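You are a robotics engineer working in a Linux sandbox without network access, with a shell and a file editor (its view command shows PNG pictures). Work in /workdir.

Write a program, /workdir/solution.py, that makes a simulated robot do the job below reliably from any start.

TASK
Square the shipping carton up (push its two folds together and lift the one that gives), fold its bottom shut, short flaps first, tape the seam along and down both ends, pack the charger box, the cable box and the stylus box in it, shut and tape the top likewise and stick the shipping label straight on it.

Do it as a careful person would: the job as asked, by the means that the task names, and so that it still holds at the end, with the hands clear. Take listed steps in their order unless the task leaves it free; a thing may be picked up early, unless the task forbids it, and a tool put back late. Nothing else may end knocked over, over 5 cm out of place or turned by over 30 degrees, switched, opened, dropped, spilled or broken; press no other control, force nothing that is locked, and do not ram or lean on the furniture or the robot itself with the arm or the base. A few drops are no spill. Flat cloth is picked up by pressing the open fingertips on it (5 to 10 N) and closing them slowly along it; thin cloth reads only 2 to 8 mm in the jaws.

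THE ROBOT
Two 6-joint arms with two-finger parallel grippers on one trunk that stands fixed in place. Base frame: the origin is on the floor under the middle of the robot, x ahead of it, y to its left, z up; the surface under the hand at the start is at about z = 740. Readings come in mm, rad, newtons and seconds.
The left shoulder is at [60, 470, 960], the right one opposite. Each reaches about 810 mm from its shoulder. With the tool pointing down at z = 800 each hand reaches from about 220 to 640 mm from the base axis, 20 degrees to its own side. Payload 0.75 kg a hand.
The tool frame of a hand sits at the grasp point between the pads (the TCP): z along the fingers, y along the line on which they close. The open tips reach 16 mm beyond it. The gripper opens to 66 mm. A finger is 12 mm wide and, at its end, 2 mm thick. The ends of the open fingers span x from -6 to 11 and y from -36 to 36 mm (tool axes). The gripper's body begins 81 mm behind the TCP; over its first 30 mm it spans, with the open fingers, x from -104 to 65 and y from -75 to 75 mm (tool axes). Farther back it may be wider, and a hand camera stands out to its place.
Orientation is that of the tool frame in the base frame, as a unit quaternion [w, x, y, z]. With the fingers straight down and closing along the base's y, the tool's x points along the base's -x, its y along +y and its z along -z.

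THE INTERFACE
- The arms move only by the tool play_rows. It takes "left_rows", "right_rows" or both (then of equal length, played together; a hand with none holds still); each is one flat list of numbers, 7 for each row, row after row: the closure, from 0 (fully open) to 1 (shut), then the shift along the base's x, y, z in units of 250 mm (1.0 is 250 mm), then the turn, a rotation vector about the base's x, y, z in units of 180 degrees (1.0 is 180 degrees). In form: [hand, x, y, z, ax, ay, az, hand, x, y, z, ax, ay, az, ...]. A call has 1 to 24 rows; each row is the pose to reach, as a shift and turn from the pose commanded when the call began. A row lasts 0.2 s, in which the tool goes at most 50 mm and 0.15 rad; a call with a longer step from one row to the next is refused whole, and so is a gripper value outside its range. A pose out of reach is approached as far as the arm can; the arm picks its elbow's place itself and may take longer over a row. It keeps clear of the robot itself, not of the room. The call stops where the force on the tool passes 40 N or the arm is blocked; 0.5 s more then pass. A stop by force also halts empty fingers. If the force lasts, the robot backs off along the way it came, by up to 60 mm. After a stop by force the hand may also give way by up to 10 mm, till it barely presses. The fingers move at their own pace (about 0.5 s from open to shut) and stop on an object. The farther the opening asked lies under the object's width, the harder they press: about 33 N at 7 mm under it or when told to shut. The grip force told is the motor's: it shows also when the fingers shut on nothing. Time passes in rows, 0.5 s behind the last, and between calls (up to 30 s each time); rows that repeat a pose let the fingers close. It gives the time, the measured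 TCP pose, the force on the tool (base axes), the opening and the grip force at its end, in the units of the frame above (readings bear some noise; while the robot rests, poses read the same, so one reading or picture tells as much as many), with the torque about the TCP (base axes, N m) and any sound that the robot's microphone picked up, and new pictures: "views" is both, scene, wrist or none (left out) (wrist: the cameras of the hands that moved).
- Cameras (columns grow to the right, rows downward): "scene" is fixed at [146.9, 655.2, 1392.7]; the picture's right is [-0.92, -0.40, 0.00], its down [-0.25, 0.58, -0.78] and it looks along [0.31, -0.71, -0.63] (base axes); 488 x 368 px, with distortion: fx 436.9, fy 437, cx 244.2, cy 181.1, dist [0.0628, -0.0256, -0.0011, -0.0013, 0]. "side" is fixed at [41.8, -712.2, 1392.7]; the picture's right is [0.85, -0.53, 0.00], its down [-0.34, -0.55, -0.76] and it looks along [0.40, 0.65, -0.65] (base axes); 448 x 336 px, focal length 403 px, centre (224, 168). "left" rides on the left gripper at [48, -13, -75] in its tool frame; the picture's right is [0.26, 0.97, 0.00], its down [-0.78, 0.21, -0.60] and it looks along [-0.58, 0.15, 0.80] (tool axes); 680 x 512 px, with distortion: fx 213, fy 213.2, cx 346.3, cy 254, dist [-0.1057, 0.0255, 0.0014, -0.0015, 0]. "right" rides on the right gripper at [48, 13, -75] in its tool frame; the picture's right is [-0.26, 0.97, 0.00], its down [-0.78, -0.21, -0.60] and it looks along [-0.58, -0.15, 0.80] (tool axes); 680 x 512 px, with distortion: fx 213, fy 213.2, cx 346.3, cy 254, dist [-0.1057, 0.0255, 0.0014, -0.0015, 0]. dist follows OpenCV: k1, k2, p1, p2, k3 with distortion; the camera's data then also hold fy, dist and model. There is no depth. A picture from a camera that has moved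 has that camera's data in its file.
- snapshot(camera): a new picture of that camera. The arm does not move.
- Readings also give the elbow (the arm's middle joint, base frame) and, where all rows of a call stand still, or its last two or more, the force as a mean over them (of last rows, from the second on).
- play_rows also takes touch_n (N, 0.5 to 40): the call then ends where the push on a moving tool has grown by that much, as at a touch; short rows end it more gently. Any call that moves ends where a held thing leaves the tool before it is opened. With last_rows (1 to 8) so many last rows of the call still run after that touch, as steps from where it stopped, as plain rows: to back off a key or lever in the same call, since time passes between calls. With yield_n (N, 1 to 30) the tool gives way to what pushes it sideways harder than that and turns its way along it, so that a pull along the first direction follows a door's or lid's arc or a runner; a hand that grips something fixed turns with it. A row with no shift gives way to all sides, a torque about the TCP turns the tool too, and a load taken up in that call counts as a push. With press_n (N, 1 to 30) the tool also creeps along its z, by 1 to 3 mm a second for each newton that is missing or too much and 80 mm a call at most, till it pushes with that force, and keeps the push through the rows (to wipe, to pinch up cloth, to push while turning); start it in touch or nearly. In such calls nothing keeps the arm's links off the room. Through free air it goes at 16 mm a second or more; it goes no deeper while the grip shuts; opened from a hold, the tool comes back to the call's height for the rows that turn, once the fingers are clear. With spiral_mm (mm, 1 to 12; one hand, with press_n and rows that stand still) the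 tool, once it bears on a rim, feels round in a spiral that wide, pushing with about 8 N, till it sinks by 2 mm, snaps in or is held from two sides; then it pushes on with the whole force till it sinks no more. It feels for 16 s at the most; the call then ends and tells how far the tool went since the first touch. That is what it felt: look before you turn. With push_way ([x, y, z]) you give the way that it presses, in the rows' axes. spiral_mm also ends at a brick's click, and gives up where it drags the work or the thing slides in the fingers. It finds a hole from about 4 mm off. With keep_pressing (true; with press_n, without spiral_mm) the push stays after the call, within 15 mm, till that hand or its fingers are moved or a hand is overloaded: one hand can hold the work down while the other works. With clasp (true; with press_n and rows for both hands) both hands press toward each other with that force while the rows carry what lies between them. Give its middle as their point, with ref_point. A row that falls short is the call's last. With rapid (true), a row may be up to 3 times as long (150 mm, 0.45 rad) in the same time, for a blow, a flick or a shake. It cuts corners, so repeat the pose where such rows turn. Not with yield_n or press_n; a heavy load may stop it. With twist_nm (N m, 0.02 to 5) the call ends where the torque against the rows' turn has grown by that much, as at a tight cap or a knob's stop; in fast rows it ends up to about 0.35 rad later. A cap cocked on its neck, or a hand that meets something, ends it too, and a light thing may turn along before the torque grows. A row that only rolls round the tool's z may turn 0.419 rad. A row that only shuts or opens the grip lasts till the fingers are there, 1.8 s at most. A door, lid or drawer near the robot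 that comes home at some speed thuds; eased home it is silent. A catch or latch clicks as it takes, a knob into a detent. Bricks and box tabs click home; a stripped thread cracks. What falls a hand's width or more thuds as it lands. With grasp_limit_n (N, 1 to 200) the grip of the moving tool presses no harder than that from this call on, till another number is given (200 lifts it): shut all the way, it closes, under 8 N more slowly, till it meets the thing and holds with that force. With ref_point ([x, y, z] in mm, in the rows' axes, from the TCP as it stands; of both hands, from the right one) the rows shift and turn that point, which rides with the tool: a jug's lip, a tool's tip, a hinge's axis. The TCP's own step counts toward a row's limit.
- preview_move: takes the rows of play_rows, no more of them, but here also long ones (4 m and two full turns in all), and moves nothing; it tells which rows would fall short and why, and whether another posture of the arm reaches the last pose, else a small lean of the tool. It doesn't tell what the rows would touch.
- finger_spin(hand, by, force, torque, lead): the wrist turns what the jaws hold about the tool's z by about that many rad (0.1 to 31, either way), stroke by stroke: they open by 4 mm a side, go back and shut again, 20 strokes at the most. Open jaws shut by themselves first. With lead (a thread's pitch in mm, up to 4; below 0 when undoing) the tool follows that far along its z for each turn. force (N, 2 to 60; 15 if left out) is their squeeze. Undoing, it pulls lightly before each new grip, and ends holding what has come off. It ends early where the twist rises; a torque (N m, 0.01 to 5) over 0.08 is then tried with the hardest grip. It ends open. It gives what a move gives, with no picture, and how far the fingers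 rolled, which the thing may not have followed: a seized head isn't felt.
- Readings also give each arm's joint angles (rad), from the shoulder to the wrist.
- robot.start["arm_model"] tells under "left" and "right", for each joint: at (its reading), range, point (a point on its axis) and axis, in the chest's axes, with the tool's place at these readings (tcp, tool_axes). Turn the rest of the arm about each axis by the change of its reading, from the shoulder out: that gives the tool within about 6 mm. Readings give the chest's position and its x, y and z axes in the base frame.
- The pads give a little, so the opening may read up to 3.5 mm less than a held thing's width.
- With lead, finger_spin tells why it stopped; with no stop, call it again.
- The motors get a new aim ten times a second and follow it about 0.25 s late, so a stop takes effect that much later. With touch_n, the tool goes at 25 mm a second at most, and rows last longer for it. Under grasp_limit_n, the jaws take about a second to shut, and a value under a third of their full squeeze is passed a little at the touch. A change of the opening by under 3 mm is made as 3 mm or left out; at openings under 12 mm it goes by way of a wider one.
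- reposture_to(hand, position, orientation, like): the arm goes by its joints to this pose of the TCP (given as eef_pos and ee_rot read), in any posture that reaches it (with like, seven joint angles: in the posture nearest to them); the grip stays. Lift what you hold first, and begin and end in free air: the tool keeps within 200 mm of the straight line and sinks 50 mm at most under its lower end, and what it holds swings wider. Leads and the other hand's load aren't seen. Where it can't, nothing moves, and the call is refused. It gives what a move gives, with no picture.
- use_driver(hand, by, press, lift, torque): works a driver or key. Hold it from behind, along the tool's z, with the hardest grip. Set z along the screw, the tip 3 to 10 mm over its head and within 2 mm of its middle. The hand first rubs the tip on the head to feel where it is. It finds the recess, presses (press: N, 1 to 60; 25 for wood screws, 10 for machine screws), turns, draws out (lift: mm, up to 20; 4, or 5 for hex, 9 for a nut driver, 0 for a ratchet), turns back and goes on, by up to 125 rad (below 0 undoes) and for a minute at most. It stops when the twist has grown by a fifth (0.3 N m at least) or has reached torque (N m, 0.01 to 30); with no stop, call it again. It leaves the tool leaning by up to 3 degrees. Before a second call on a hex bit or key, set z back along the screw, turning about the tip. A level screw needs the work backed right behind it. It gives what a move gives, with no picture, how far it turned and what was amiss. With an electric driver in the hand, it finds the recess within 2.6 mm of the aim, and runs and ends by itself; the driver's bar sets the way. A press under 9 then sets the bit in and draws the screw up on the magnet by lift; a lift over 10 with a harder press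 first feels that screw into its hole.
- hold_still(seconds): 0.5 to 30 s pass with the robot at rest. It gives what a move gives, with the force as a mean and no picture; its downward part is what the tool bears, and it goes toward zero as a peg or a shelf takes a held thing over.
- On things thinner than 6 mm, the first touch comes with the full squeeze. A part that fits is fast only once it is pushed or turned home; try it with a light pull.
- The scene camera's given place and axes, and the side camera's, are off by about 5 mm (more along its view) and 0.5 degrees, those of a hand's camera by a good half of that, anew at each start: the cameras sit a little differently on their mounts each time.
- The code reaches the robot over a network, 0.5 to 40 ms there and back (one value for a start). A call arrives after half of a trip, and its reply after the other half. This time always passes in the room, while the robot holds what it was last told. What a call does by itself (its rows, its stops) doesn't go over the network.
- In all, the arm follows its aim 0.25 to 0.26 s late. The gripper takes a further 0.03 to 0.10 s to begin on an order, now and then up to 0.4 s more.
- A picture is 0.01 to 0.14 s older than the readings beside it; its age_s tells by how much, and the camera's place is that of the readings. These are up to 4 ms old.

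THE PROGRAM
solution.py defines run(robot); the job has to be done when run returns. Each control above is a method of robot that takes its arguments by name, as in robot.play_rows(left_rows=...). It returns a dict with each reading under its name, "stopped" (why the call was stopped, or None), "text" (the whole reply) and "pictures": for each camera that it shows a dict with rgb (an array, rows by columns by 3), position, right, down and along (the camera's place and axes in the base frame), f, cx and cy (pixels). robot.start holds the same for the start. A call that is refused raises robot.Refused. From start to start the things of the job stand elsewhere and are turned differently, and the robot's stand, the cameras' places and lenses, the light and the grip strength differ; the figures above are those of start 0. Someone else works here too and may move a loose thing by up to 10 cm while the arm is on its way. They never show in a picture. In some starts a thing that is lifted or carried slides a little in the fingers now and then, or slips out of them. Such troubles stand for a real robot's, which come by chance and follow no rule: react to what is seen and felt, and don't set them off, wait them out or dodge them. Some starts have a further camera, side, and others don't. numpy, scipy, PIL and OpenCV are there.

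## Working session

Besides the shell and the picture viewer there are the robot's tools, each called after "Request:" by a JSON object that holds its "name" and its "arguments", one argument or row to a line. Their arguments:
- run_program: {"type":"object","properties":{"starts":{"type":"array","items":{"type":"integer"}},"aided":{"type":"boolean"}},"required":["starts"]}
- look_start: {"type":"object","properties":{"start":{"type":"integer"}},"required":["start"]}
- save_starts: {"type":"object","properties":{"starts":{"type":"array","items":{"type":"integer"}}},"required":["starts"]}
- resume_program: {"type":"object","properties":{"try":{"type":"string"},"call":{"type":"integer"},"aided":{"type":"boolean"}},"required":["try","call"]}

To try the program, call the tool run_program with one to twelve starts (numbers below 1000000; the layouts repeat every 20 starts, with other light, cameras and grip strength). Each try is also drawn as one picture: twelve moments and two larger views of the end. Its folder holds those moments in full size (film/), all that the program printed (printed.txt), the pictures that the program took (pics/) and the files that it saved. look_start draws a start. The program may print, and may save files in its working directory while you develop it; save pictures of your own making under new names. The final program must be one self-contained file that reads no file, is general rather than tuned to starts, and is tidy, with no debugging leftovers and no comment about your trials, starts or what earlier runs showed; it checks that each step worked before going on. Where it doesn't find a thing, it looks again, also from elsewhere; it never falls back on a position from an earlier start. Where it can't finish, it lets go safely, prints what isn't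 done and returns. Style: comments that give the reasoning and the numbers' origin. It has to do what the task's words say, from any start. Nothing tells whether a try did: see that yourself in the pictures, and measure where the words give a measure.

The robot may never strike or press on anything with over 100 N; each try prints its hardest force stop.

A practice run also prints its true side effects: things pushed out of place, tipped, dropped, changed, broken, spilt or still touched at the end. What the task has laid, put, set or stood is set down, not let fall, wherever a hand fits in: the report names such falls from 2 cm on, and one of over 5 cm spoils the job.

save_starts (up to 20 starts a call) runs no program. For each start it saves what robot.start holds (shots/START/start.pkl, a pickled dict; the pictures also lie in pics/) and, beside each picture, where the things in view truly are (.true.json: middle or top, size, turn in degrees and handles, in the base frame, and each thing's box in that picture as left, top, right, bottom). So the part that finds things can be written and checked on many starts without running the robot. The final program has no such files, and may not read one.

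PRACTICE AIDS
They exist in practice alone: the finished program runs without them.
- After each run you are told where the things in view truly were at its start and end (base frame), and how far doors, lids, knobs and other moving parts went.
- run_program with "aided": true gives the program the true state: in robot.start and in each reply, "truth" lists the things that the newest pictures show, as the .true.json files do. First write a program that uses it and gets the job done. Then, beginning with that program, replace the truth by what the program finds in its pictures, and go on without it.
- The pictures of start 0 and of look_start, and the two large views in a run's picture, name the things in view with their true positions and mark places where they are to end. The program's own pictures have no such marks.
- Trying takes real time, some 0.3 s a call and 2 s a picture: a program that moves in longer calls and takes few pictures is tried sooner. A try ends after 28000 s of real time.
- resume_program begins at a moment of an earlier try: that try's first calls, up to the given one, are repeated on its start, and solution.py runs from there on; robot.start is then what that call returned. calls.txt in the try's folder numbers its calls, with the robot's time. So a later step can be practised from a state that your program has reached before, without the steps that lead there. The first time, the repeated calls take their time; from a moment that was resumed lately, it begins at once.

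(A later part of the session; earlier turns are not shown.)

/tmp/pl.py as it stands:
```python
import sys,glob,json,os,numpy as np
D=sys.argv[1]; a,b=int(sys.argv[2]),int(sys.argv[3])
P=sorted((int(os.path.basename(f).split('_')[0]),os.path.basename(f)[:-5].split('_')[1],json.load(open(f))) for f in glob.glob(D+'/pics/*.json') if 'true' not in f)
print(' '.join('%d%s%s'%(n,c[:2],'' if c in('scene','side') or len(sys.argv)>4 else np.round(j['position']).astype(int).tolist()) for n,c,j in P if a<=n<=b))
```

Request:
{"name": "run_program", "arguments": {
  "starts": [507,508,511,513,514,515,516]
}}

```text
start 507: the program ran to its end; ended at 1906 s after 1119 calls; force stops 0; side effects: none; picture: runs/121_start507/film.png
truly, at the start (base frame, mm): shipping carton middle [408.0, -272.0, 742.0], turned -75.0 degrees; charger box middle [394.0, -89.0, 758.0], turned -90.0 degrees; shipping carton inside top [365.0, -283.0, 818.0], turned -75.0 degrees; cable box middle [328.0, 116.0, 752.0], turned 4.0 degrees; stylus box middle [291.0, 17.0, 751.0], turned -175.0 degrees; shipping label middle [488.0, -11.0, 815.0], turned -98.0 degrees; shipping carton back bottom flap middle [361.0, -439.0, 751.0], turned to 0.0 degrees (shut 90.0, open 0.0); shipping carton front bottom flap middle [322.0, -295.0, 742.0], turned to 0.0 degrees (shut 90.0, open 0.0); shipping carton left bottom flap middle [316.0, -260.0, 748.0], turned to 0.0 degrees (shut 90.0, open 0.0); shipping carton right bottom flap middle [373.0, -472.0, 744.0], turned to -0.0 degrees (shut 90.0, open 0.0); shipping carton back wall middle [446.0, -416.0, 751.0], turned to 178.0 degrees (shut 90.0, open 0.0); shipping carton left wall middle [399.0, -238.0, 748.0], turned to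 2.0 degrees (shut 90.0, open 0.0); label feeder middle [514.0, -15.0, 777.0], turned -98.0 degrees; shipping carton right wall middle [456.0, -451.0, 744.0], turned to 2.0 degrees (shut 90.0, open 0.0); shipping carton back top flap middle [532.0, -393.0, 751.0], turned to 0.0 degrees (shut 90.0, open 0.0); shipping carton front top flap middle [493.0, -249.0, 742.0], turned to 0.0 degrees (shut 90.0, open 0.0)
truly, at the end (base frame, mm): shipping carton middle [450.0, -204.0, 792.0], turned -81.0 degrees; shipping label middle [347.0, -223.0, 845.0], turned -170.0 degrees; shipping carton right top flap middle [386.0, -290.0, 838.0], turned to 92.0 degrees (shut 90.0, open 0.0); shipping carton back top flap middle [337.0, -225.0, 843.0], turned to 90.4 degrees (shut 90.0, open 0.0); shipping carton front top flap middle [413.0, -210.0, 843.0], turned to 90.3 degrees (shut 90.0, open 0.0); shipping carton right wall middle [393.0, -328.0, 792.0], turned to 89.1 degrees (shut 90.0, open 0.0); shipping carton back wall middle [299.0, -231.0, 792.0], turned to 90.9 degrees (shut 90.0, open 0.0); shipping carton left top flap middle [363.0, -145.0, 839.0], turned to 90.8 degrees (shut 90.0, open 0.0); shipping carton left wall middle [356.0, -107.0, 792.0], turned to 89.1 degrees (shut 90.0, open 0.0)
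truly, parts that move: shipping carton back bottom flap turns from 90 (shut) to 0 (open) degrees: 0 at the start, -1.9 to 90.5 on the way, 90.1 at the end; shipping carton front bottom flap turns from 90 (shut) to 0 (open) degrees: 0 at the start, 0 to 90.5 on the way, 90.1 at the end; shipping carton left bottom flap turns from 90 (shut) to 0 (open) degrees: 0 at the start, 0 to 155.8 on the way, 89.7 at the end; shipping carton right bottom flap turns from 90 (shut) to 0 (open) degrees: -0 at the start, -0 to 155.7 on the way, 89.8 at the end; shipping carton back wall turns from 90 (shut) to 0 (open) degrees: 178 at the start, 45 to 178 on the way, 90.9 at the end; shipping carton left wall turns from 90 (shut) to 0 (open) degrees: 2 at the start, 2 to 135 on the way, 89.1 at the end; shipping carton right wall turns from 90 (shut) to 0 (open) degrees: 2 at the start, 2 to 135 on the way, 89.1 at the end; shipping carton back top flap turns from 90 (shut) to 0 (open) degrees: 0 at the start, -48.9 to 90.4 on the way, 90.4 at the end
The carton is packed, taped and labelled.

start 508: the program ran to its end; ended at 2245 s after 1333 calls; force stops 0; side effects: none; picture: runs/121_start508/film.png
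truly, at the start (base frame, mm): shipping carton middle [317.0, -161.0, 742.0], turned -65.0 degrees; charger box middle [313.0, 25.0, 758.0], turned -87.0 degrees; shipping carton inside top [277.0, -180.0, 818.0], turned -65.0 degrees; cable box middle [230.0, 209.0, 752.0], turned -72.0 degrees; stylus box middle [270.0, 110.0, 751.0], turned 10.0 degrees; shipping label middle [470.0, 54.0, 815.0], turned -70.0 degrees; shipping carton back top flap middle [461.0, -260.0, 751.0], turned to 0.0 degrees (shut 90.0, open 0.0); shipping carton back wall middle [380.0, -297.0, 751.0], turned to 178.0 degrees (shut 90.0, open 0.0); leaflet middle [633.0, -243.0, 873.0], turned -88.0 degrees; shipping carton front top flap middle [398.0, -124.0, 742.0], turned to 0.0 degrees (shut 90.0, open 0.0); shipping carton left top flap middle [380.0, -94.0, 748.0], turned to 0.0 degrees (shut 90.0, open 0.0); shipping carton back bottom flap middle [299.0, -335.0, 751.0], turned to 0.0 degrees (shut 90.0, open 0.0); shipping carton left wall middle [303.0, -129.0, 748.0], turned to 2.0 degrees (shut 90.0, open 0.0); shipping carton front bottom flap middle [237.0, -199.0, 742.0], turned to 0.0 degrees (shut 90.0, open 0.0); shipping carton left bottom flap middle [225.0, -165.0, 748.0], turned to 0.0 degrees (shut 90.0, open 0.0); label feeder middle [494.0, 63.0, 777.0], turned -70.0 degrees
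truly, at the end (base frame, mm): shipping carton middle [443.0, -197.0, 792.0], turned -81.0 degrees; shipping label middle [332.0, -214.0, 845.0], turned -172.0 degrees; shipping carton right top flap middle [379.0, -282.0, 839.0], turned to 90.8 degrees (shut 90.0, open 0.0); shipping carton back top flap middle [329.0, -215.0, 843.0], turned to 90.3 degrees (shut 90.0, open 0.0); shipping carton right wall middle [384.0, -319.0, 792.0], turned to 90.1 degrees (shut 90.0, open 0.0); shipping carton front top flap middle [405.0, -203.0, 843.0], turned to 90.3 degrees (shut 90.0, open 0.0); shipping carton back wall middle [291.0, -221.0, 792.0], turned to 89.9 degrees (shut 90.0, open 0.0); shipping carton left top flap middle [355.0, -136.0, 839.0], turned to 90.4 degrees (shut 90.0, open 0.0); red tape gun middle [357.0, -586.0, 769.0], turned 34.0 degrees; shipping carton left wall middle [349.0, -98.0, 792.0], turned to 90.1 degrees (shut 90.0, open 0.0); leaflet middle [633.0, -243.0, 873.0], turned -88.0 degrees
truly, parts that move: shipping carton back top flap turns from 90 (shut) to 0 (open) degrees: 0 at the start, -45.1 to 90.4 on the way, 90.3 at the end; shipping carton back wall turns from 90 (shut) to 0 (open) degrees: 178 at the start, 45 to 178 on the way, 89.9 at the end; shipping carton front top flap turns from 90 (shut) to 0 (open) degrees: 0 at the start, -41.6 to 90.4 on the way, 90.3 at the end; shipping carton left top flap turns from 90 (shut) to 0 (open) degrees: 0 at the start, 0 to 148.7 on the way, 90.4 at the end; shipping carton back bottom flap turns from 90 (shut) to 0 (open) degrees: 0 at the start, -1.8 to 90.7 on the way, 90.1 at the end; shipping carton left wall turns from 90 (shut) to 0 (open) degrees: 2 at the start, 2 to 135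 on the way, 90.1 at the end; shipping carton front bottom flap turns from 90 (shut) to 0 (open) degrees: 0 at the start, 0 to 90.7 on the way, 90 at the end; shipping carton left bottom flap turns from 90 (shut) to 0 (open) degrees: 0 at the start, -1.3 to 157.8 on the way, 89.8 at the end
Trouble with squaring the carton: the fold does not give.
Trouble with taping the bottom: a move was stopped (stopped in row 2 (right hand): the held thing left the tool; the commanded pose is now the measured one).
The carton is packed, taped and labelled.

start 511: the program ran to its end; ended at 1914 s after 1082 calls; force stops 0; side effects: none; picture: runs/121_start511/film.png
truly, at the start (base frame, mm): shipping carton middle [300.0, -242.0, 742.0], turned -78.0 degrees; charger box middle [264.0, -54.0, 758.0], turned 162.0 degrees; shipping carton inside top [256.0, -251.0, 818.0], turned -78.0 degrees; cable box middle [262.0, 247.0, 752.0], turned 175.0 degrees; stylus box middle [412.0, -20.0, 751.0], turned -176.0 degrees; shipping label middle [335.0, 88.0, 815.0], turned -89.0 degrees; label feeder middle [361.0, 89.0, 777.0], turned -89.0 degrees; shipping carton back wall middle [330.0, -388.0, 751.0], turned to 178.0 degrees (shut 90.0, open 0.0); shipping carton back top flap middle [417.0, -371.0, 751.0], turned to 0.0 degrees (shut 90.0, open 0.0); shipping carton right wall middle [337.0, -423.0, 744.0], turned to 2.0 degrees (shut 90.0, open 0.0); shipping carton right top flap middle [420.0, -406.0, 744.0], turned to -0.0 degrees (shut 90.0, open 0.0); shipping carton back bottom flap middle [243.0, -406.0, 751.0], turned to 0.0 degrees (shut 90.0, open 0.0); shipping carton left top flap middle [376.0, -190.0, 748.0], turned to 0.0 degrees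 (shut 90.0, open 0.0); shipping carton right bottom flap middle [253.0, -440.0, 744.0], turned to -0.0 degrees (shut 90.0, open 0.0); shipping carton front top flap middle [387.0, -224.0, 742.0], turned to 0.0 degrees (shut 90.0, open 0.0); shipping carton left wall middle [292.0, -207.0, 748.0], turned to 2.0 degrees (shut 90.0, open 0.0)
truly, at the end (base frame, mm): shipping carton middle [470.0, -187.0, 792.0], turned -80.0 degrees; shipping label middle [365.0, -215.0, 845.0], turned -170.0 degrees; shipping carton right top flap middle [407.0, -277.0, 838.0], turned to 92.2 degrees (shut 90.0, open 0.0); shipping carton back top flap middle [357.0, -215.0, 843.0], turned to 90.4 degrees (shut 90.0, open 0.0); shipping carton right wall middle [415.0, -314.0, 792.0], turned to 87.4 degrees (shut 90.0, open 0.0); shipping carton front top flap middle [432.0, -194.0, 843.0], turned to 90.3 degrees (shut 90.0, open 0.0); shipping carton back wall middle [320.0, -221.0, 792.0], turned to 92.6 degrees (shut 90.0, open 0.0); shipping carton left top flap middle [383.0, -132.0, 838.0], turned to 91.8 degrees (shut 90.0, open 0.0); shipping carton left wall middle [374.0, -94.0, 792.0], turned to 87.4 degrees (shut 90.0, open 0.0); leaflet middle [622.0, -259.0, 873.0], turned -92.0 degrees
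truly, parts that move: shipping carton back wall turns from 90 (shut) to 0 (open) degrees: 178 at the start, 45 to 178 on the way, 92.6 at the end; shipping carton back top flap turns from 90 (shut) to 0 (open) degrees: 0 at the start, -49.9 to 90.4 on the way, 90.4 at the end; shipping carton right wall turns from 90 (shut) to 0 (open) degrees: 2 at the start, 2 to 135 on the way, 87.4 at the end; shipping carton right top flap turns from 90 (shut) to 0 (open) degrees: -0 at the start, -1.1 to 152.2 on the way, 92.2 at the end; shipping carton back bottom flap turns from 90 (shut) to 0 (open) degrees: 0 at the start, -1.9 to 90.5 on the way, 90 at the end; shipping carton left top flap turns from 90 (shut) to 0 (open) degrees: 0 at the start, 0 to 151.7 on the way, 91.8 at the end; shipping carton right bottom flap turns from 90 (shut) to 0 (open) degrees: -0 at the start, -0 to 159 on the way, 89.8 at the end; shipping carton front top flap turns from 90 (shut) to 0 (open) degrees: 0 at the start, -44.4 to 90.4 on the way, 90.3 at the end
The carton is packed, taped and labelled.

start 513: the program ran to its end; ended at 1692 s after 996 calls; force stops 0; side effects: none; picture: runs/121_start513/film.png
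truly, at the start (base frame, mm): shipping carton middle [425.0, -175.0, 742.0], turned -90.0 degrees; charger box middle [427.0, 10.0, 758.0], turned 13.0 degrees; shipping carton inside top [380.0, -175.0, 818.0], turned -90.0 degrees; cable box middle [434.0, 150.0, 752.0], turned 140.0 degrees; stylus box middle [329.0, 128.0, 751.0], turned 106.0 degrees; shipping label middle [535.0, 95.0, 815.0], turned -90.0 degrees; shipping carton front bottom flap middle [336.0, -175.0, 742.0], turned to 0.0 degrees (shut 90.0, open 0.0); shipping carton left wall middle [425.0, -140.0, 748.0], turned to 2.0 degrees (shut 90.0, open 0.0); shipping carton left bottom flap middle [340.0, -140.0, 748.0], turned to 0.0 degrees (shut 90.0, open 0.0); shipping carton back wall middle [425.0, -325.0, 751.0], turned to 178.0 degrees (shut 90.0, open 0.0); shipping carton back bottom flap middle [336.0, -325.0, 751.0], turned to 0.0 degrees (shut 90.0, open 0.0); shipping carton right wall middle [425.0, -360.0, 744.0], turned to 2.0 degrees (shut 90.0, open 0.0); shipping carton right bottom flap middle [340.0, -360.0, 744.0], turned to -0.0 degrees (shut 90.0, open 0.0); shipping carton front top flap middle [514.0, -175.0, 742.0], turned to 0.0 degrees (shut 90.0, open 0.0); shipping carton left top flap middle [510.0, -140.0, 748.0], turned to 0.0 degrees (shut 90.0, open 0.0); shipping carton back top flap middle [514.0, -325.0, 751.0], turned to 0.0 degrees (shut 90.0, open 0.0)
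truly, at the end (base frame, mm): shipping carton middle [455.0, -197.0, 792.0], turned -80.0 degrees; shipping label middle [345.0, -215.0, 845.0], turned -171.0 degrees; shipping carton right top flap middle [391.0, -285.0, 839.0], turned to 90.1 degrees (shut 90.0, open 0.0); shipping carton back top flap middle [342.0, -221.0, 843.0], turned to 90.3 degrees (shut 90.0, open 0.0); shipping carton right wall middle [398.0, -322.0, 792.0], turned to 88.2 degrees (shut 90.0, open 0.0); shipping carton front top flap middle [417.0, -203.0, 843.0], turned to 90.3 degrees (shut 90.0, open 0.0); shipping carton back wall middle [304.0, -227.0, 792.0], turned to 91.8 degrees (shut 90.0, open 0.0); shipping carton left top flap middle [368.0, -139.0, 838.0], turned to 91.5 degrees (shut 90.0, open 0.0); shipping carton left wall middle [361.0, -102.0, 792.0], turned to 88.2 degrees (shut 90.0, open 0.0); red tape gun middle [447.0, -588.0, 769.0], turned 10.0 degrees
truly, parts that move: shipping carton front bottom flap turns from 90 (shut) to 0 (open) degrees: 0 at the start, 0 to 90.4 on the way, 90 at the end; shipping carton left wall turns from 90 (shut) to 0 (open) degrees: 2 at the start, 2 to 134.4 on the way, 88.2 at the end; shipping carton left bottom flap turns from 90 (shut) to 0 (open) degrees: 0 at the start, 0 to 151.9 on the way, 89.7 at the end; shipping carton back wall turns from 90 (shut) to 0 (open) degrees: 178 at the start, 45.6 to 178 on the way, 91.8 at the end; shipping carton back bottom flap turns from 90 (shut) to 0 (open) degrees: 0 at the start, -1.8 to 90.5 on the way, 90 at the end; shipping carton right wall turns from 90 (shut) to 0 (open) degrees: 2 at the start, 2 to 134.4 on the way, 88.2 at the end; shipping carton right bottom flap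 turns from 90 (shut) to 0 (open) degrees: -0 at the start, -0 to 155.3 on the way, 89.7 at the end; shipping carton front top flap turns from 90 (shut) to 0 (open) degrees: 0 at the start, -45.1 to 90.4 on the way, 90.3 at the end
The carton is packed, taped and labelled.

start 514: the program ran to its end; ended at 2116 s after 1231 calls; force stops 2, the hardest at 40 N; side effects: none; picture: runs/121_start514/film.png
truly, at the start (base frame, mm): shipping carton middle [424.0, -91.0, 742.0], turned -92.0 degrees; charger box middle [356.0, 84.0, 758.0], turned 37.0 degrees; shipping carton inside top [380.0, -89.0, 818.0], turned -92.0 degrees; cable box middle [357.0, 255.0, 752.0], turned 98.0 degrees; stylus box middle [258.0, 123.0, 751.0], turned -97.0 degrees; shipping label middle [526.0, 180.0, 815.0], turned -107.0 degrees; shipping carton back bottom flap middle [330.0, -238.0, 751.0], turned to 0.0 degrees (shut 90.0, open 0.0); shipping carton back wall middle [419.0, -241.0, 751.0], turned to 178.0 degrees (shut 90.0, open 0.0); shipping carton front bottom flap middle [335.0, -88.0, 742.0], turned to 0.0 degrees (shut 90.0, open 0.0); shipping carton left bottom flap middle [341.0, -53.0, 748.0], turned to 0.0 degrees (shut 90.0, open 0.0); shipping carton left wall middle [426.0, -56.0, 748.0], turned to 2.0 degrees (shut 90.0, open 0.0); shipping carton back top flap middle [508.0, -244.0, 751.0], turned to 0.0 degrees (shut 90.0, open 0.0); shipping carton front top flap middle [513.0, -94.0, 742.0], turned to 0.0 degrees (shut 90.0, open 0.0); shipping carton left top flap middle [510.0, -59.0, 748.0], turned to 0.0 degrees (shut 90.0, open 0.0); label feeder middle [551.0, 172.0, 777.0], turned -107.0 degrees; leaflet middle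 [704.0, -154.0, 873.0], turned -108.0 degrees
truly, at the end (base frame, mm): shipping carton middle [447.0, -198.0, 792.0], turned -80.0 degrees; shipping label middle [341.0, -221.0, 845.0], turned -169.0 degrees; shipping carton right top flap middle [384.0, -288.0, 836.0], turned to 94.5 degrees (shut 90.0, open 0.0); shipping carton back top flap middle [335.0, -225.0, 843.0], turned to 90.4 degrees (shut 90.0, open 0.0); shipping carton front top flap middle [410.0, -205.0, 843.0], turned to 90.3 degrees (shut 90.0, open 0.0); shipping carton right wall middle [392.0, -325.0, 792.0], turned to 87.4 degrees (shut 90.0, open 0.0); shipping carton back wall middle [297.0, -232.0, 792.0], turned to 92.6 degrees (shut 90.0, open 0.0); shipping carton left top flap middle [360.0, -142.0, 838.0], turned to 91.7 degrees (shut 90.0, open 0.0); red tape gun middle [380.0, -498.0, 769.0], turned 9.0 degrees; shipping carton left wall middle [352.0, -105.0, 792.0], turned to 87.4 degrees (shut 90.0, open 0.0)
truly, parts that move: shipping carton back bottom flap turns from 90 (shut) to 0 (open) degrees: 0 at the start, -1.7 to 90.4 on the way, 90 at the end; shipping carton back wall turns from 90 (shut) to 0 (open) degrees: 178 at the start, 45.9 to 178 on the way, 92.6 at the end; shipping carton front bottom flap turns from 90 (shut) to 0 (open) degrees: 0 at the start, 0 to 90.4 on the way, 90 at the end; shipping carton left bottom flap turns from 90 (shut) to 0 (open) degrees: 0 at the start, 0 to 152.1 on the way, 89.7 at the end; shipping carton left wall turns from 90 (shut) to 0 (open) degrees: 2 at the start, 2 to 134.1 on the way, 87.4 at the end; shipping carton back top flap turns from 90 (shut) to 0 (open) degrees: 0 at the start, -56.3 to 90.4 on the way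, 90.4 at the end; shipping carton front top flap turns from 90 (shut) to 0 (open) degrees: 0 at the start, -46.2 to 90.4 on the way, 90.3 at the end; shipping carton left top flap turns from 90 (shut) to 0 (open) degrees: 0 at the start, 0 to 151.5 on the way, 91.7 at the end
Trouble with squaring the carton: a move was stopped (stopped in row 2 (left hand): the force on the tool passed its limit at 40 N (the readings are from after the stop); the commanded pose is now the measured one).
Trouble with squaring the carton: a move was stopped (stopped in row 1 (left hand): the force on the tool passed its limit at 40 N (the readings are from after the stop); the commanded pose is now the measured one).
The carton is packed, taped and labelled.

start 515: the program ran to its end; ended at 1784 s after 1037 calls; force stops 0; side effects: none; picture: runs/121_start515/film.png
truly, at the start (base frame, mm): shipping carton middle [395.0, -259.0, 742.0], turned -108.0 degrees; charger box middle [386.0, -58.0, 758.0], turned -7.0 degrees; shipping carton inside top [353.0, -245.0, 818.0], turned -108.0 degrees; cable box middle [320.0, 160.0, 752.0], turned -34.0 degrees; stylus box middle [220.0, 25.0, 751.0], turned -88.0 degrees; shipping label middle [435.0, 45.0, 815.0], turned -90.0 degrees; shipping carton left bottom flap middle [326.0, -199.0, 748.0], turned to 0.0 degrees (shut 90.0, open 0.0); label feeder middle [461.0, 45.0, 777.0], turned -90.0 degrees; shipping carton front bottom flap middle [311.0, -231.0, 742.0], turned to 0.0 degrees (shut 90.0, open 0.0); shipping carton left wall middle [406.0, -225.0, 748.0], turned to 2.0 degrees (shut 90.0, open 0.0); shipping carton back bottom flap middle [264.0, -373.0, 751.0], turned to 0.0 degrees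 (shut 90.0, open 0.0); shipping carton back wall middle [348.0, -401.0, 751.0], turned to 178.0 degrees (shut 90.0, open 0.0); shipping carton left top flap middle [487.0, -252.0, 748.0], turned to 0.0 degrees (shut 90.0, open 0.0); shipping carton front top flap middle [480.0, -286.0, 742.0], turned to 0.0 degrees (shut 90.0, open 0.0); shipping carton right wall middle [337.0, -435.0, 744.0], turned to 2.0 degrees (shut 90.0, open 0.0); shipping carton back top flap middle [433.0, -429.0, 751.0], turned to 0.0 degrees (shut 90.0, open 0.0)
truly, at the end (base frame, mm): shipping carton middle [450.0, -198.0, 792.0], turned -79.0 degrees; shipping label middle [343.0, -220.0, 845.0], turned -169.0 degrees; shipping carton right top flap middle [388.0, -287.0, 837.0], turned to 93.0 degrees (shut 90.0, open 0.0); shipping carton back top flap middle [337.0, -223.0, 843.0], turned to 90.4 degrees (shut 90.0, open 0.0); shipping carton right wall middle [395.0, -324.0, 792.0], turned to 88.3 degrees (shut 90.0, open 0.0); shipping carton front top flap middle [412.0, -205.0, 843.0], turned to 90.3 degrees (shut 90.0, open 0.0); shipping carton back wall middle [300.0, -230.0, 792.0], turned to 91.7 degrees (shut 90.0, open 0.0); shipping carton left top flap middle [362.0, -141.0, 838.0], turned to 91.2 degrees (shut 90.0, open 0.0); shipping carton left wall middle [354.0, -104.0, 792.0], turned to 88.3 degrees (shut 90.0, open 0.0); red tape gun middle [345.0, -639.0, 769.0], turned 10.0 degrees
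truly, parts that move: shipping carton left bottom flap turns from 90 (shut) to 0 (open) degrees: 0 at the start, 0 to 154.8 on the way, 89.7 at the end; shipping carton front bottom flap turns from 90 (shut) to 0 (open) degrees: 0 at the start, 0 to 90.5 on the way, 90 at the end; shipping carton left wall turns from 90 (shut) to 0 (open) degrees: 2 at the start, 2 to 135 on the way, 88.3 at the end; shipping carton back bottom flap turns from 90 (shut) to 0 (open) degrees: 0 at the start, -1.8 to 90.5 on the way, 90 at the end; shipping carton back wall turns from 90 (shut) to 0 (open) degrees: 178 at the start, 45 to 178 on the way, 91.7 at the end; shipping carton left top flap turns from 90 (shut) to 0 (open) degrees: 0 at the start, 0 to 150.3 on the way, 91.2 at the end; shipping carton front top flap turns from 90 (shut) to 0 (open) degrees: 0 at the start, -44.8 to 90.4 on the way, 90.3 at the end; shipping carton right wall turns from 90 (shut) to 0 (open) degrees: 2 at the start, 2 to 135 on the way, 88.3 at the end
The carton is packed, taped and labelled.

start 516: the program ran to its end; ended at 1812 s after 1038 calls; force stops 0; side effects: none; picture: runs/121_start516/film.png
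truly, at the start (base frame, mm): charger box middle [495.0, -84.0, 758.0], turned -64.0 degrees; shipping carton inside top [451.0, -271.0, 818.0], turned -98.0 degrees; cable box middle [423.0, 98.0, 752.0], turned -126.0 degrees; stylus box middle [371.0, -53.0, 751.0], turned 102.0 degrees; shipping label middle [574.0, 62.0, 815.0], turned -90.0 degrees; shipping carton front bottom flap middle [407.0, -265.0, 742.0], turned to 0.0 degrees (shut 90.0, open 0.0); shipping carton left bottom flap middle [416.0, -230.0, 748.0], turned to 0.0 degrees (shut 90.0, open 0.0); shipping carton back bottom flap middle [385.0, -413.0, 751.0], turned to 0.0 degrees (shut 90.0, open 0.0); shipping carton left wall middle [500.0, -243.0, 748.0], turned to 2.0 degrees (shut 90.0, open 0.0); shipping carton back wall middle [473.0, -426.0, 751.0], turned to 178.0 degrees (shut 90.0, open 0.0); shipping carton left top flap middle [584.0, -255.0, 748.0], turned to 0.0 degrees (shut 90.0, open 0.0); shipping carton front top flap middle [583.0, -290.0, 742.0], turned to 0.0 degrees (shut 90.0, open 0.0); shipping carton back top flap middle [561.0, -439.0, 751.0], turned to 0.0 degrees (shut 90.0, open 0.0); label feeder middle [600.0, 62.0, 777.0], turned -90.0 degrees; leaflet middle [806.0, -357.0, 873.0], turned -90.0 degrees
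truly, at the end (base frame, mm): shipping carton middle [458.0, -199.0, 792.0], turned -81.0 degrees; shipping label middle [349.0, -215.0, 845.0], turned -171.0 degrees; shipping carton right top flap middle [393.0, -286.0, 839.0], turned to 90.6 degrees (shut 90.0, open 0.0); shipping carton back top flap middle [345.0, -222.0, 843.0], turned to 90.3 degrees (shut 90.0, open 0.0); shipping carton right wall middle [401.0, -324.0, 792.0], turned to 88.1 degrees (shut 90.0, open 0.0); shipping carton front top flap middle [420.0, -205.0, 843.0], turned to 90.3 degrees (shut 90.0, open 0.0); shipping carton back wall middle [307.0, -228.0, 792.0], turned to 91.9 degrees (shut 90.0, open 0.0); shipping carton left top flap middle [372.0, -141.0, 839.0], turned to 90.3 degrees (shut 90.0, open 0.0); shipping carton left wall middle [364.0, -103.0, 792.0], turned to 88.1 degrees (shut 90.0, open 0.0)
truly, parts that move: shipping carton front bottom flap turns from 90 (shut) to 0 (open) degrees: 0 at the start, 0 to 90.4 on the way, 90.1 at the end; shipping carton left bottom flap turns from 90 (shut) to 0 (open) degrees: 0 at the start, 0 to 153.6 on the way, 89.7 at the end; shipping carton back bottom flap turns from 90 (shut) to 0 (open) degrees: 0 at the start, -1.8 to 90.4 on the way, 90.1 at the end; shipping carton left wall turns from 90 (shut) to 0 (open) degrees: 2 at the start, 2 to 135 on the way, 88.1 at the end; shipping carton back wall turns from 90 (shut) to 0 (open) degrees: 178 at the start, 45 to 178 on the way, 91.9 at the end; shipping carton left top flap turns from 90 (shut) to 0 (open) degrees: 0 at the start, 0 to 151.7 on the way, 90.3 at the end; shipping carton front top flap turns from 90 (shut) to 0 (open) degrees: 0 at the start, -38.3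 to 90.4 on the way, 90.3 at the end; shipping carton back top flap turns from 90 (shut) to 0 (open) degrees: 0 at the start, -48.4 to 90.3 on the way, 90.3 at the end
The carton is packed, taped and labelled.
```

```bash
cd /workdir; python3 sheet.py v/a.png runs/121_start507 runs/121_start508 runs/121_start511 runs/121_start513; python3 sheet.py v/b.png runs/121_start514 runs/121_start515 runs/121_start516; python3 /tmp/pl.py runs/121_start514 0 330 s; awk '$1>=60 && $1<=260 {printf "%s:%s%s ", $1, $2, ($4=="play_rows"?"":substr($4,1,1))}' runs/121_start514/calls.txt
```

```text
0le 0ri 0sc 0si 4ri 6ri 10ri 16ri 20ri 23ri 27ri 33ri 37le 41le 49le 55le 61le 69le 73le 75sc 76si 78ri 80ri 83ri 88le 90le 92le 96sc 97si 101le 105le 119le 120ri 121sc 122si 135le 136ri 137sc 138si 164le 165ri 167sc 168si 171le 172ri 173sc 174si 206le 207ri 208sc 209si 212le 213ri 214sc 215si 253le 254ri 255sc 256si 274le 275ri 276sc 277si 296le 297ri 298sc 299si 313le 314ri 315sc 316si 328le 329ri 330sc
60:132.1s 61:133.8 62:133.9s 63:137.5 64:137.5s 65:140.7 66:146.0 67:148.2 68:148.2s 69:149.6 70:149.6s 71:152.6 72:152.6s 73:158.0 74:161.3 75:161.3s 76:161.4s 77:186.3 78:190.4 79:190.5s 80:192.6 81:193.9 82:195.2 83:195.2s 84:197.1 85:198.9 86:200.7 87:203.8 88:205.0 89:206.4 90:207.5 91:208.5 92:209.8 93:212.1 94:214.8 95:214.9s 96:214.9s 97:215.0s 98:215.0s 99:216.1 100:219.9 101:221.4 102:222.1 103:222.9 104:223.6 105:224.3 106:226.1 107:226.8 108:228.1 109:231.9 110:231.9s 111:231.9s 112:232.0s 113:232.0s 114:233.8 115:238.9 116:240.1r 117:241.1 118:242.5 119:244.0 120:247.3 121:248.7 122:250.0 123:252.3 124:253.4 125:254.2 126:255.3 127:256.5 128:257.4 129:258.6 130:259.7 131:261.1r 132:265.8 133:267.1 134:269.2 135:271.8 136:274.7 137:274.8s 138:274.8s 139:274.9s 140:274.9s 141:278.4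 142:283.1 143:283.1s 144:283.2s 145:283.2s 146:283.3s 147:284.9 148:289.9 149:291.1r 150:292.1 151:293.4 152:294.7 153:296.1 154:297.6 155:301.0 156:302.3 157:304.8 158:306.1 159:307.5 160:308.4 161:309.1 162:309.9 163:310.7 164:311.4 165:312.6 166:313.7 167:314.6 168:315.8 169:316.9 170:318.1r 171:323.2 172:324.6 173:326.7 174:329.3 175:332.2 176:332.2s 177:332.3s 178:332.4s 179:332.4s 180:336.0 181:340.8 182:340.8s 183:340.8s 184:340.9s 185:340.9s 186:342.6 187:347.7 188:348.9r 189:349.8 190:351.3 191:352.7 192:354.0 193:355.5 194:358.9 195:360.2 196:361.6 197:362.9 198:365.4 199:366.8 200:368.1 201:369.0 202:370.0 203:370.8 204:371.5 205:372.2 206:374.4 207:375.1 208:379.7 209:381.8 210:384.6 211:385.9r 212:390.6 213:391.9 214:393.3 215:398.6 216:400.5 217:405.3 218:407.4 219:408.9 220:409.0s 221:409.0s 222:409.1s 223:409.1s 224:411.8 225:413.2 226:418.9 227:422.2 228:423.5 229:424.8 230:426.2 231:427.3 232:428.6 233:429.6 234:434.9 235:436.9 236:437.8 237:438.8 238:441.6 239:445.5 240:445.5s 241:445.6s 242:445.7s 243:445.7s 244:447.4 245:450.2 246:451.3 247:452.3 248:453.2 249:454.5 250:455.9 251:457.2 252:459.6 253:460.9 254:462.3 255:463.6 256:467.2 257:468.2 258:469.3 259:471.6 260:474.5 
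```

View /workdir/v/a.png

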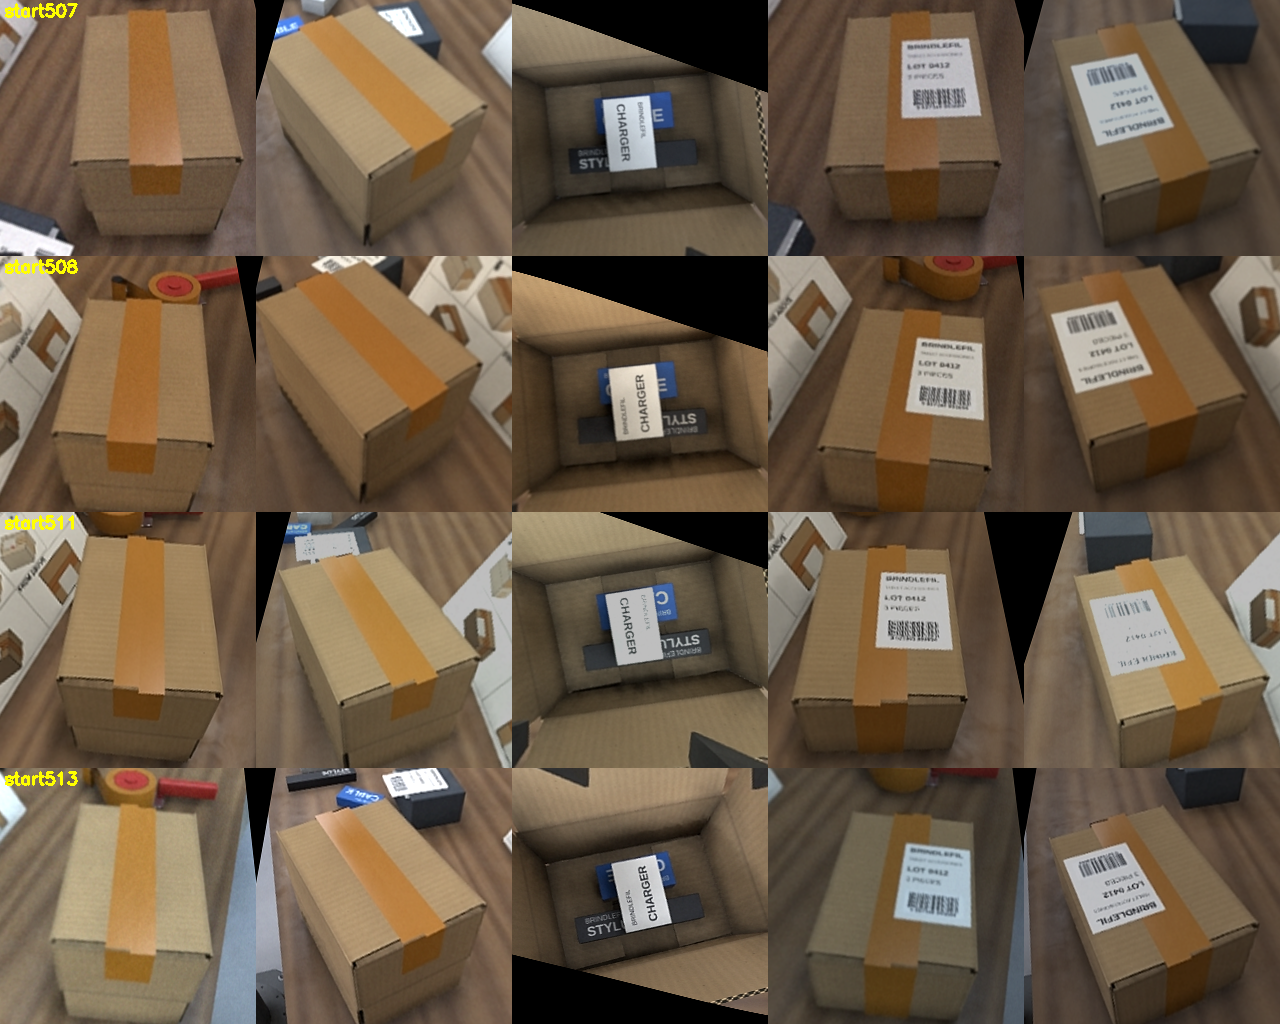

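View /workdir/v/b.png

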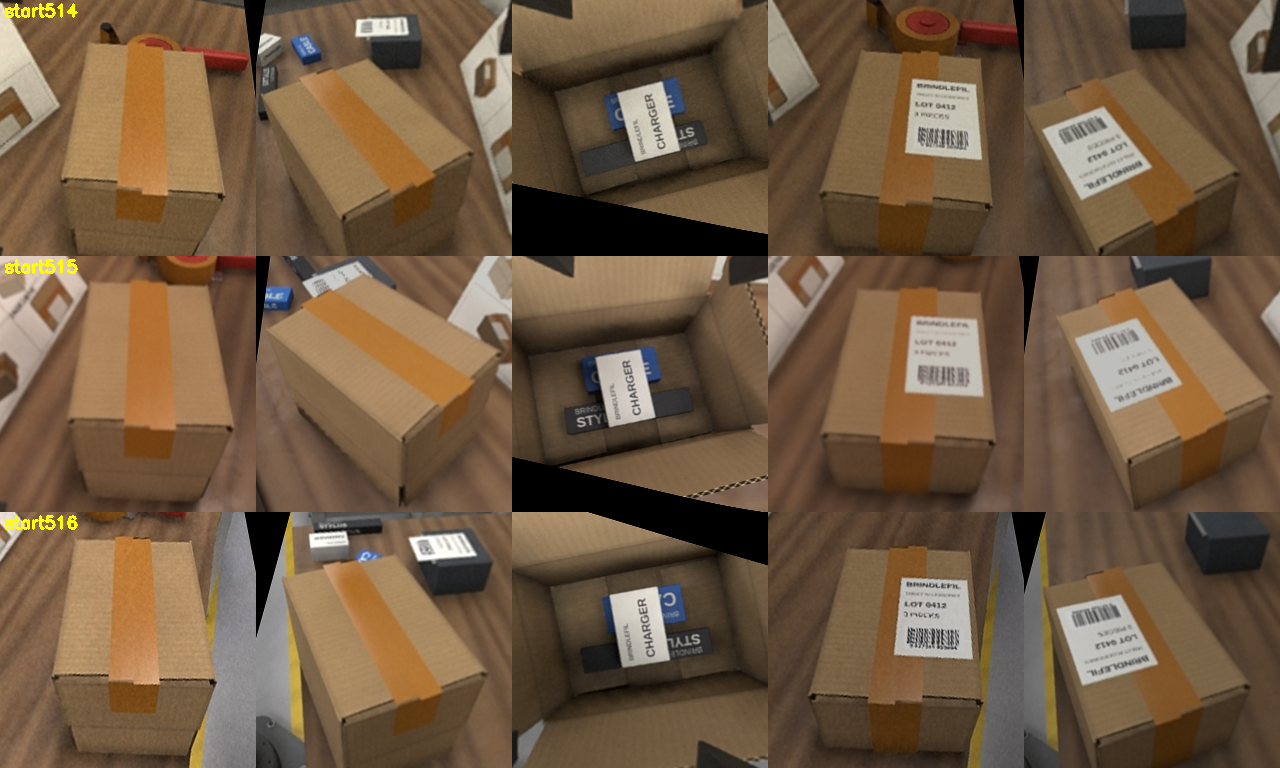

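```bash
cd /workdir && cmp solution.py exp/solution_121.py && echo same
```

```text
same
```

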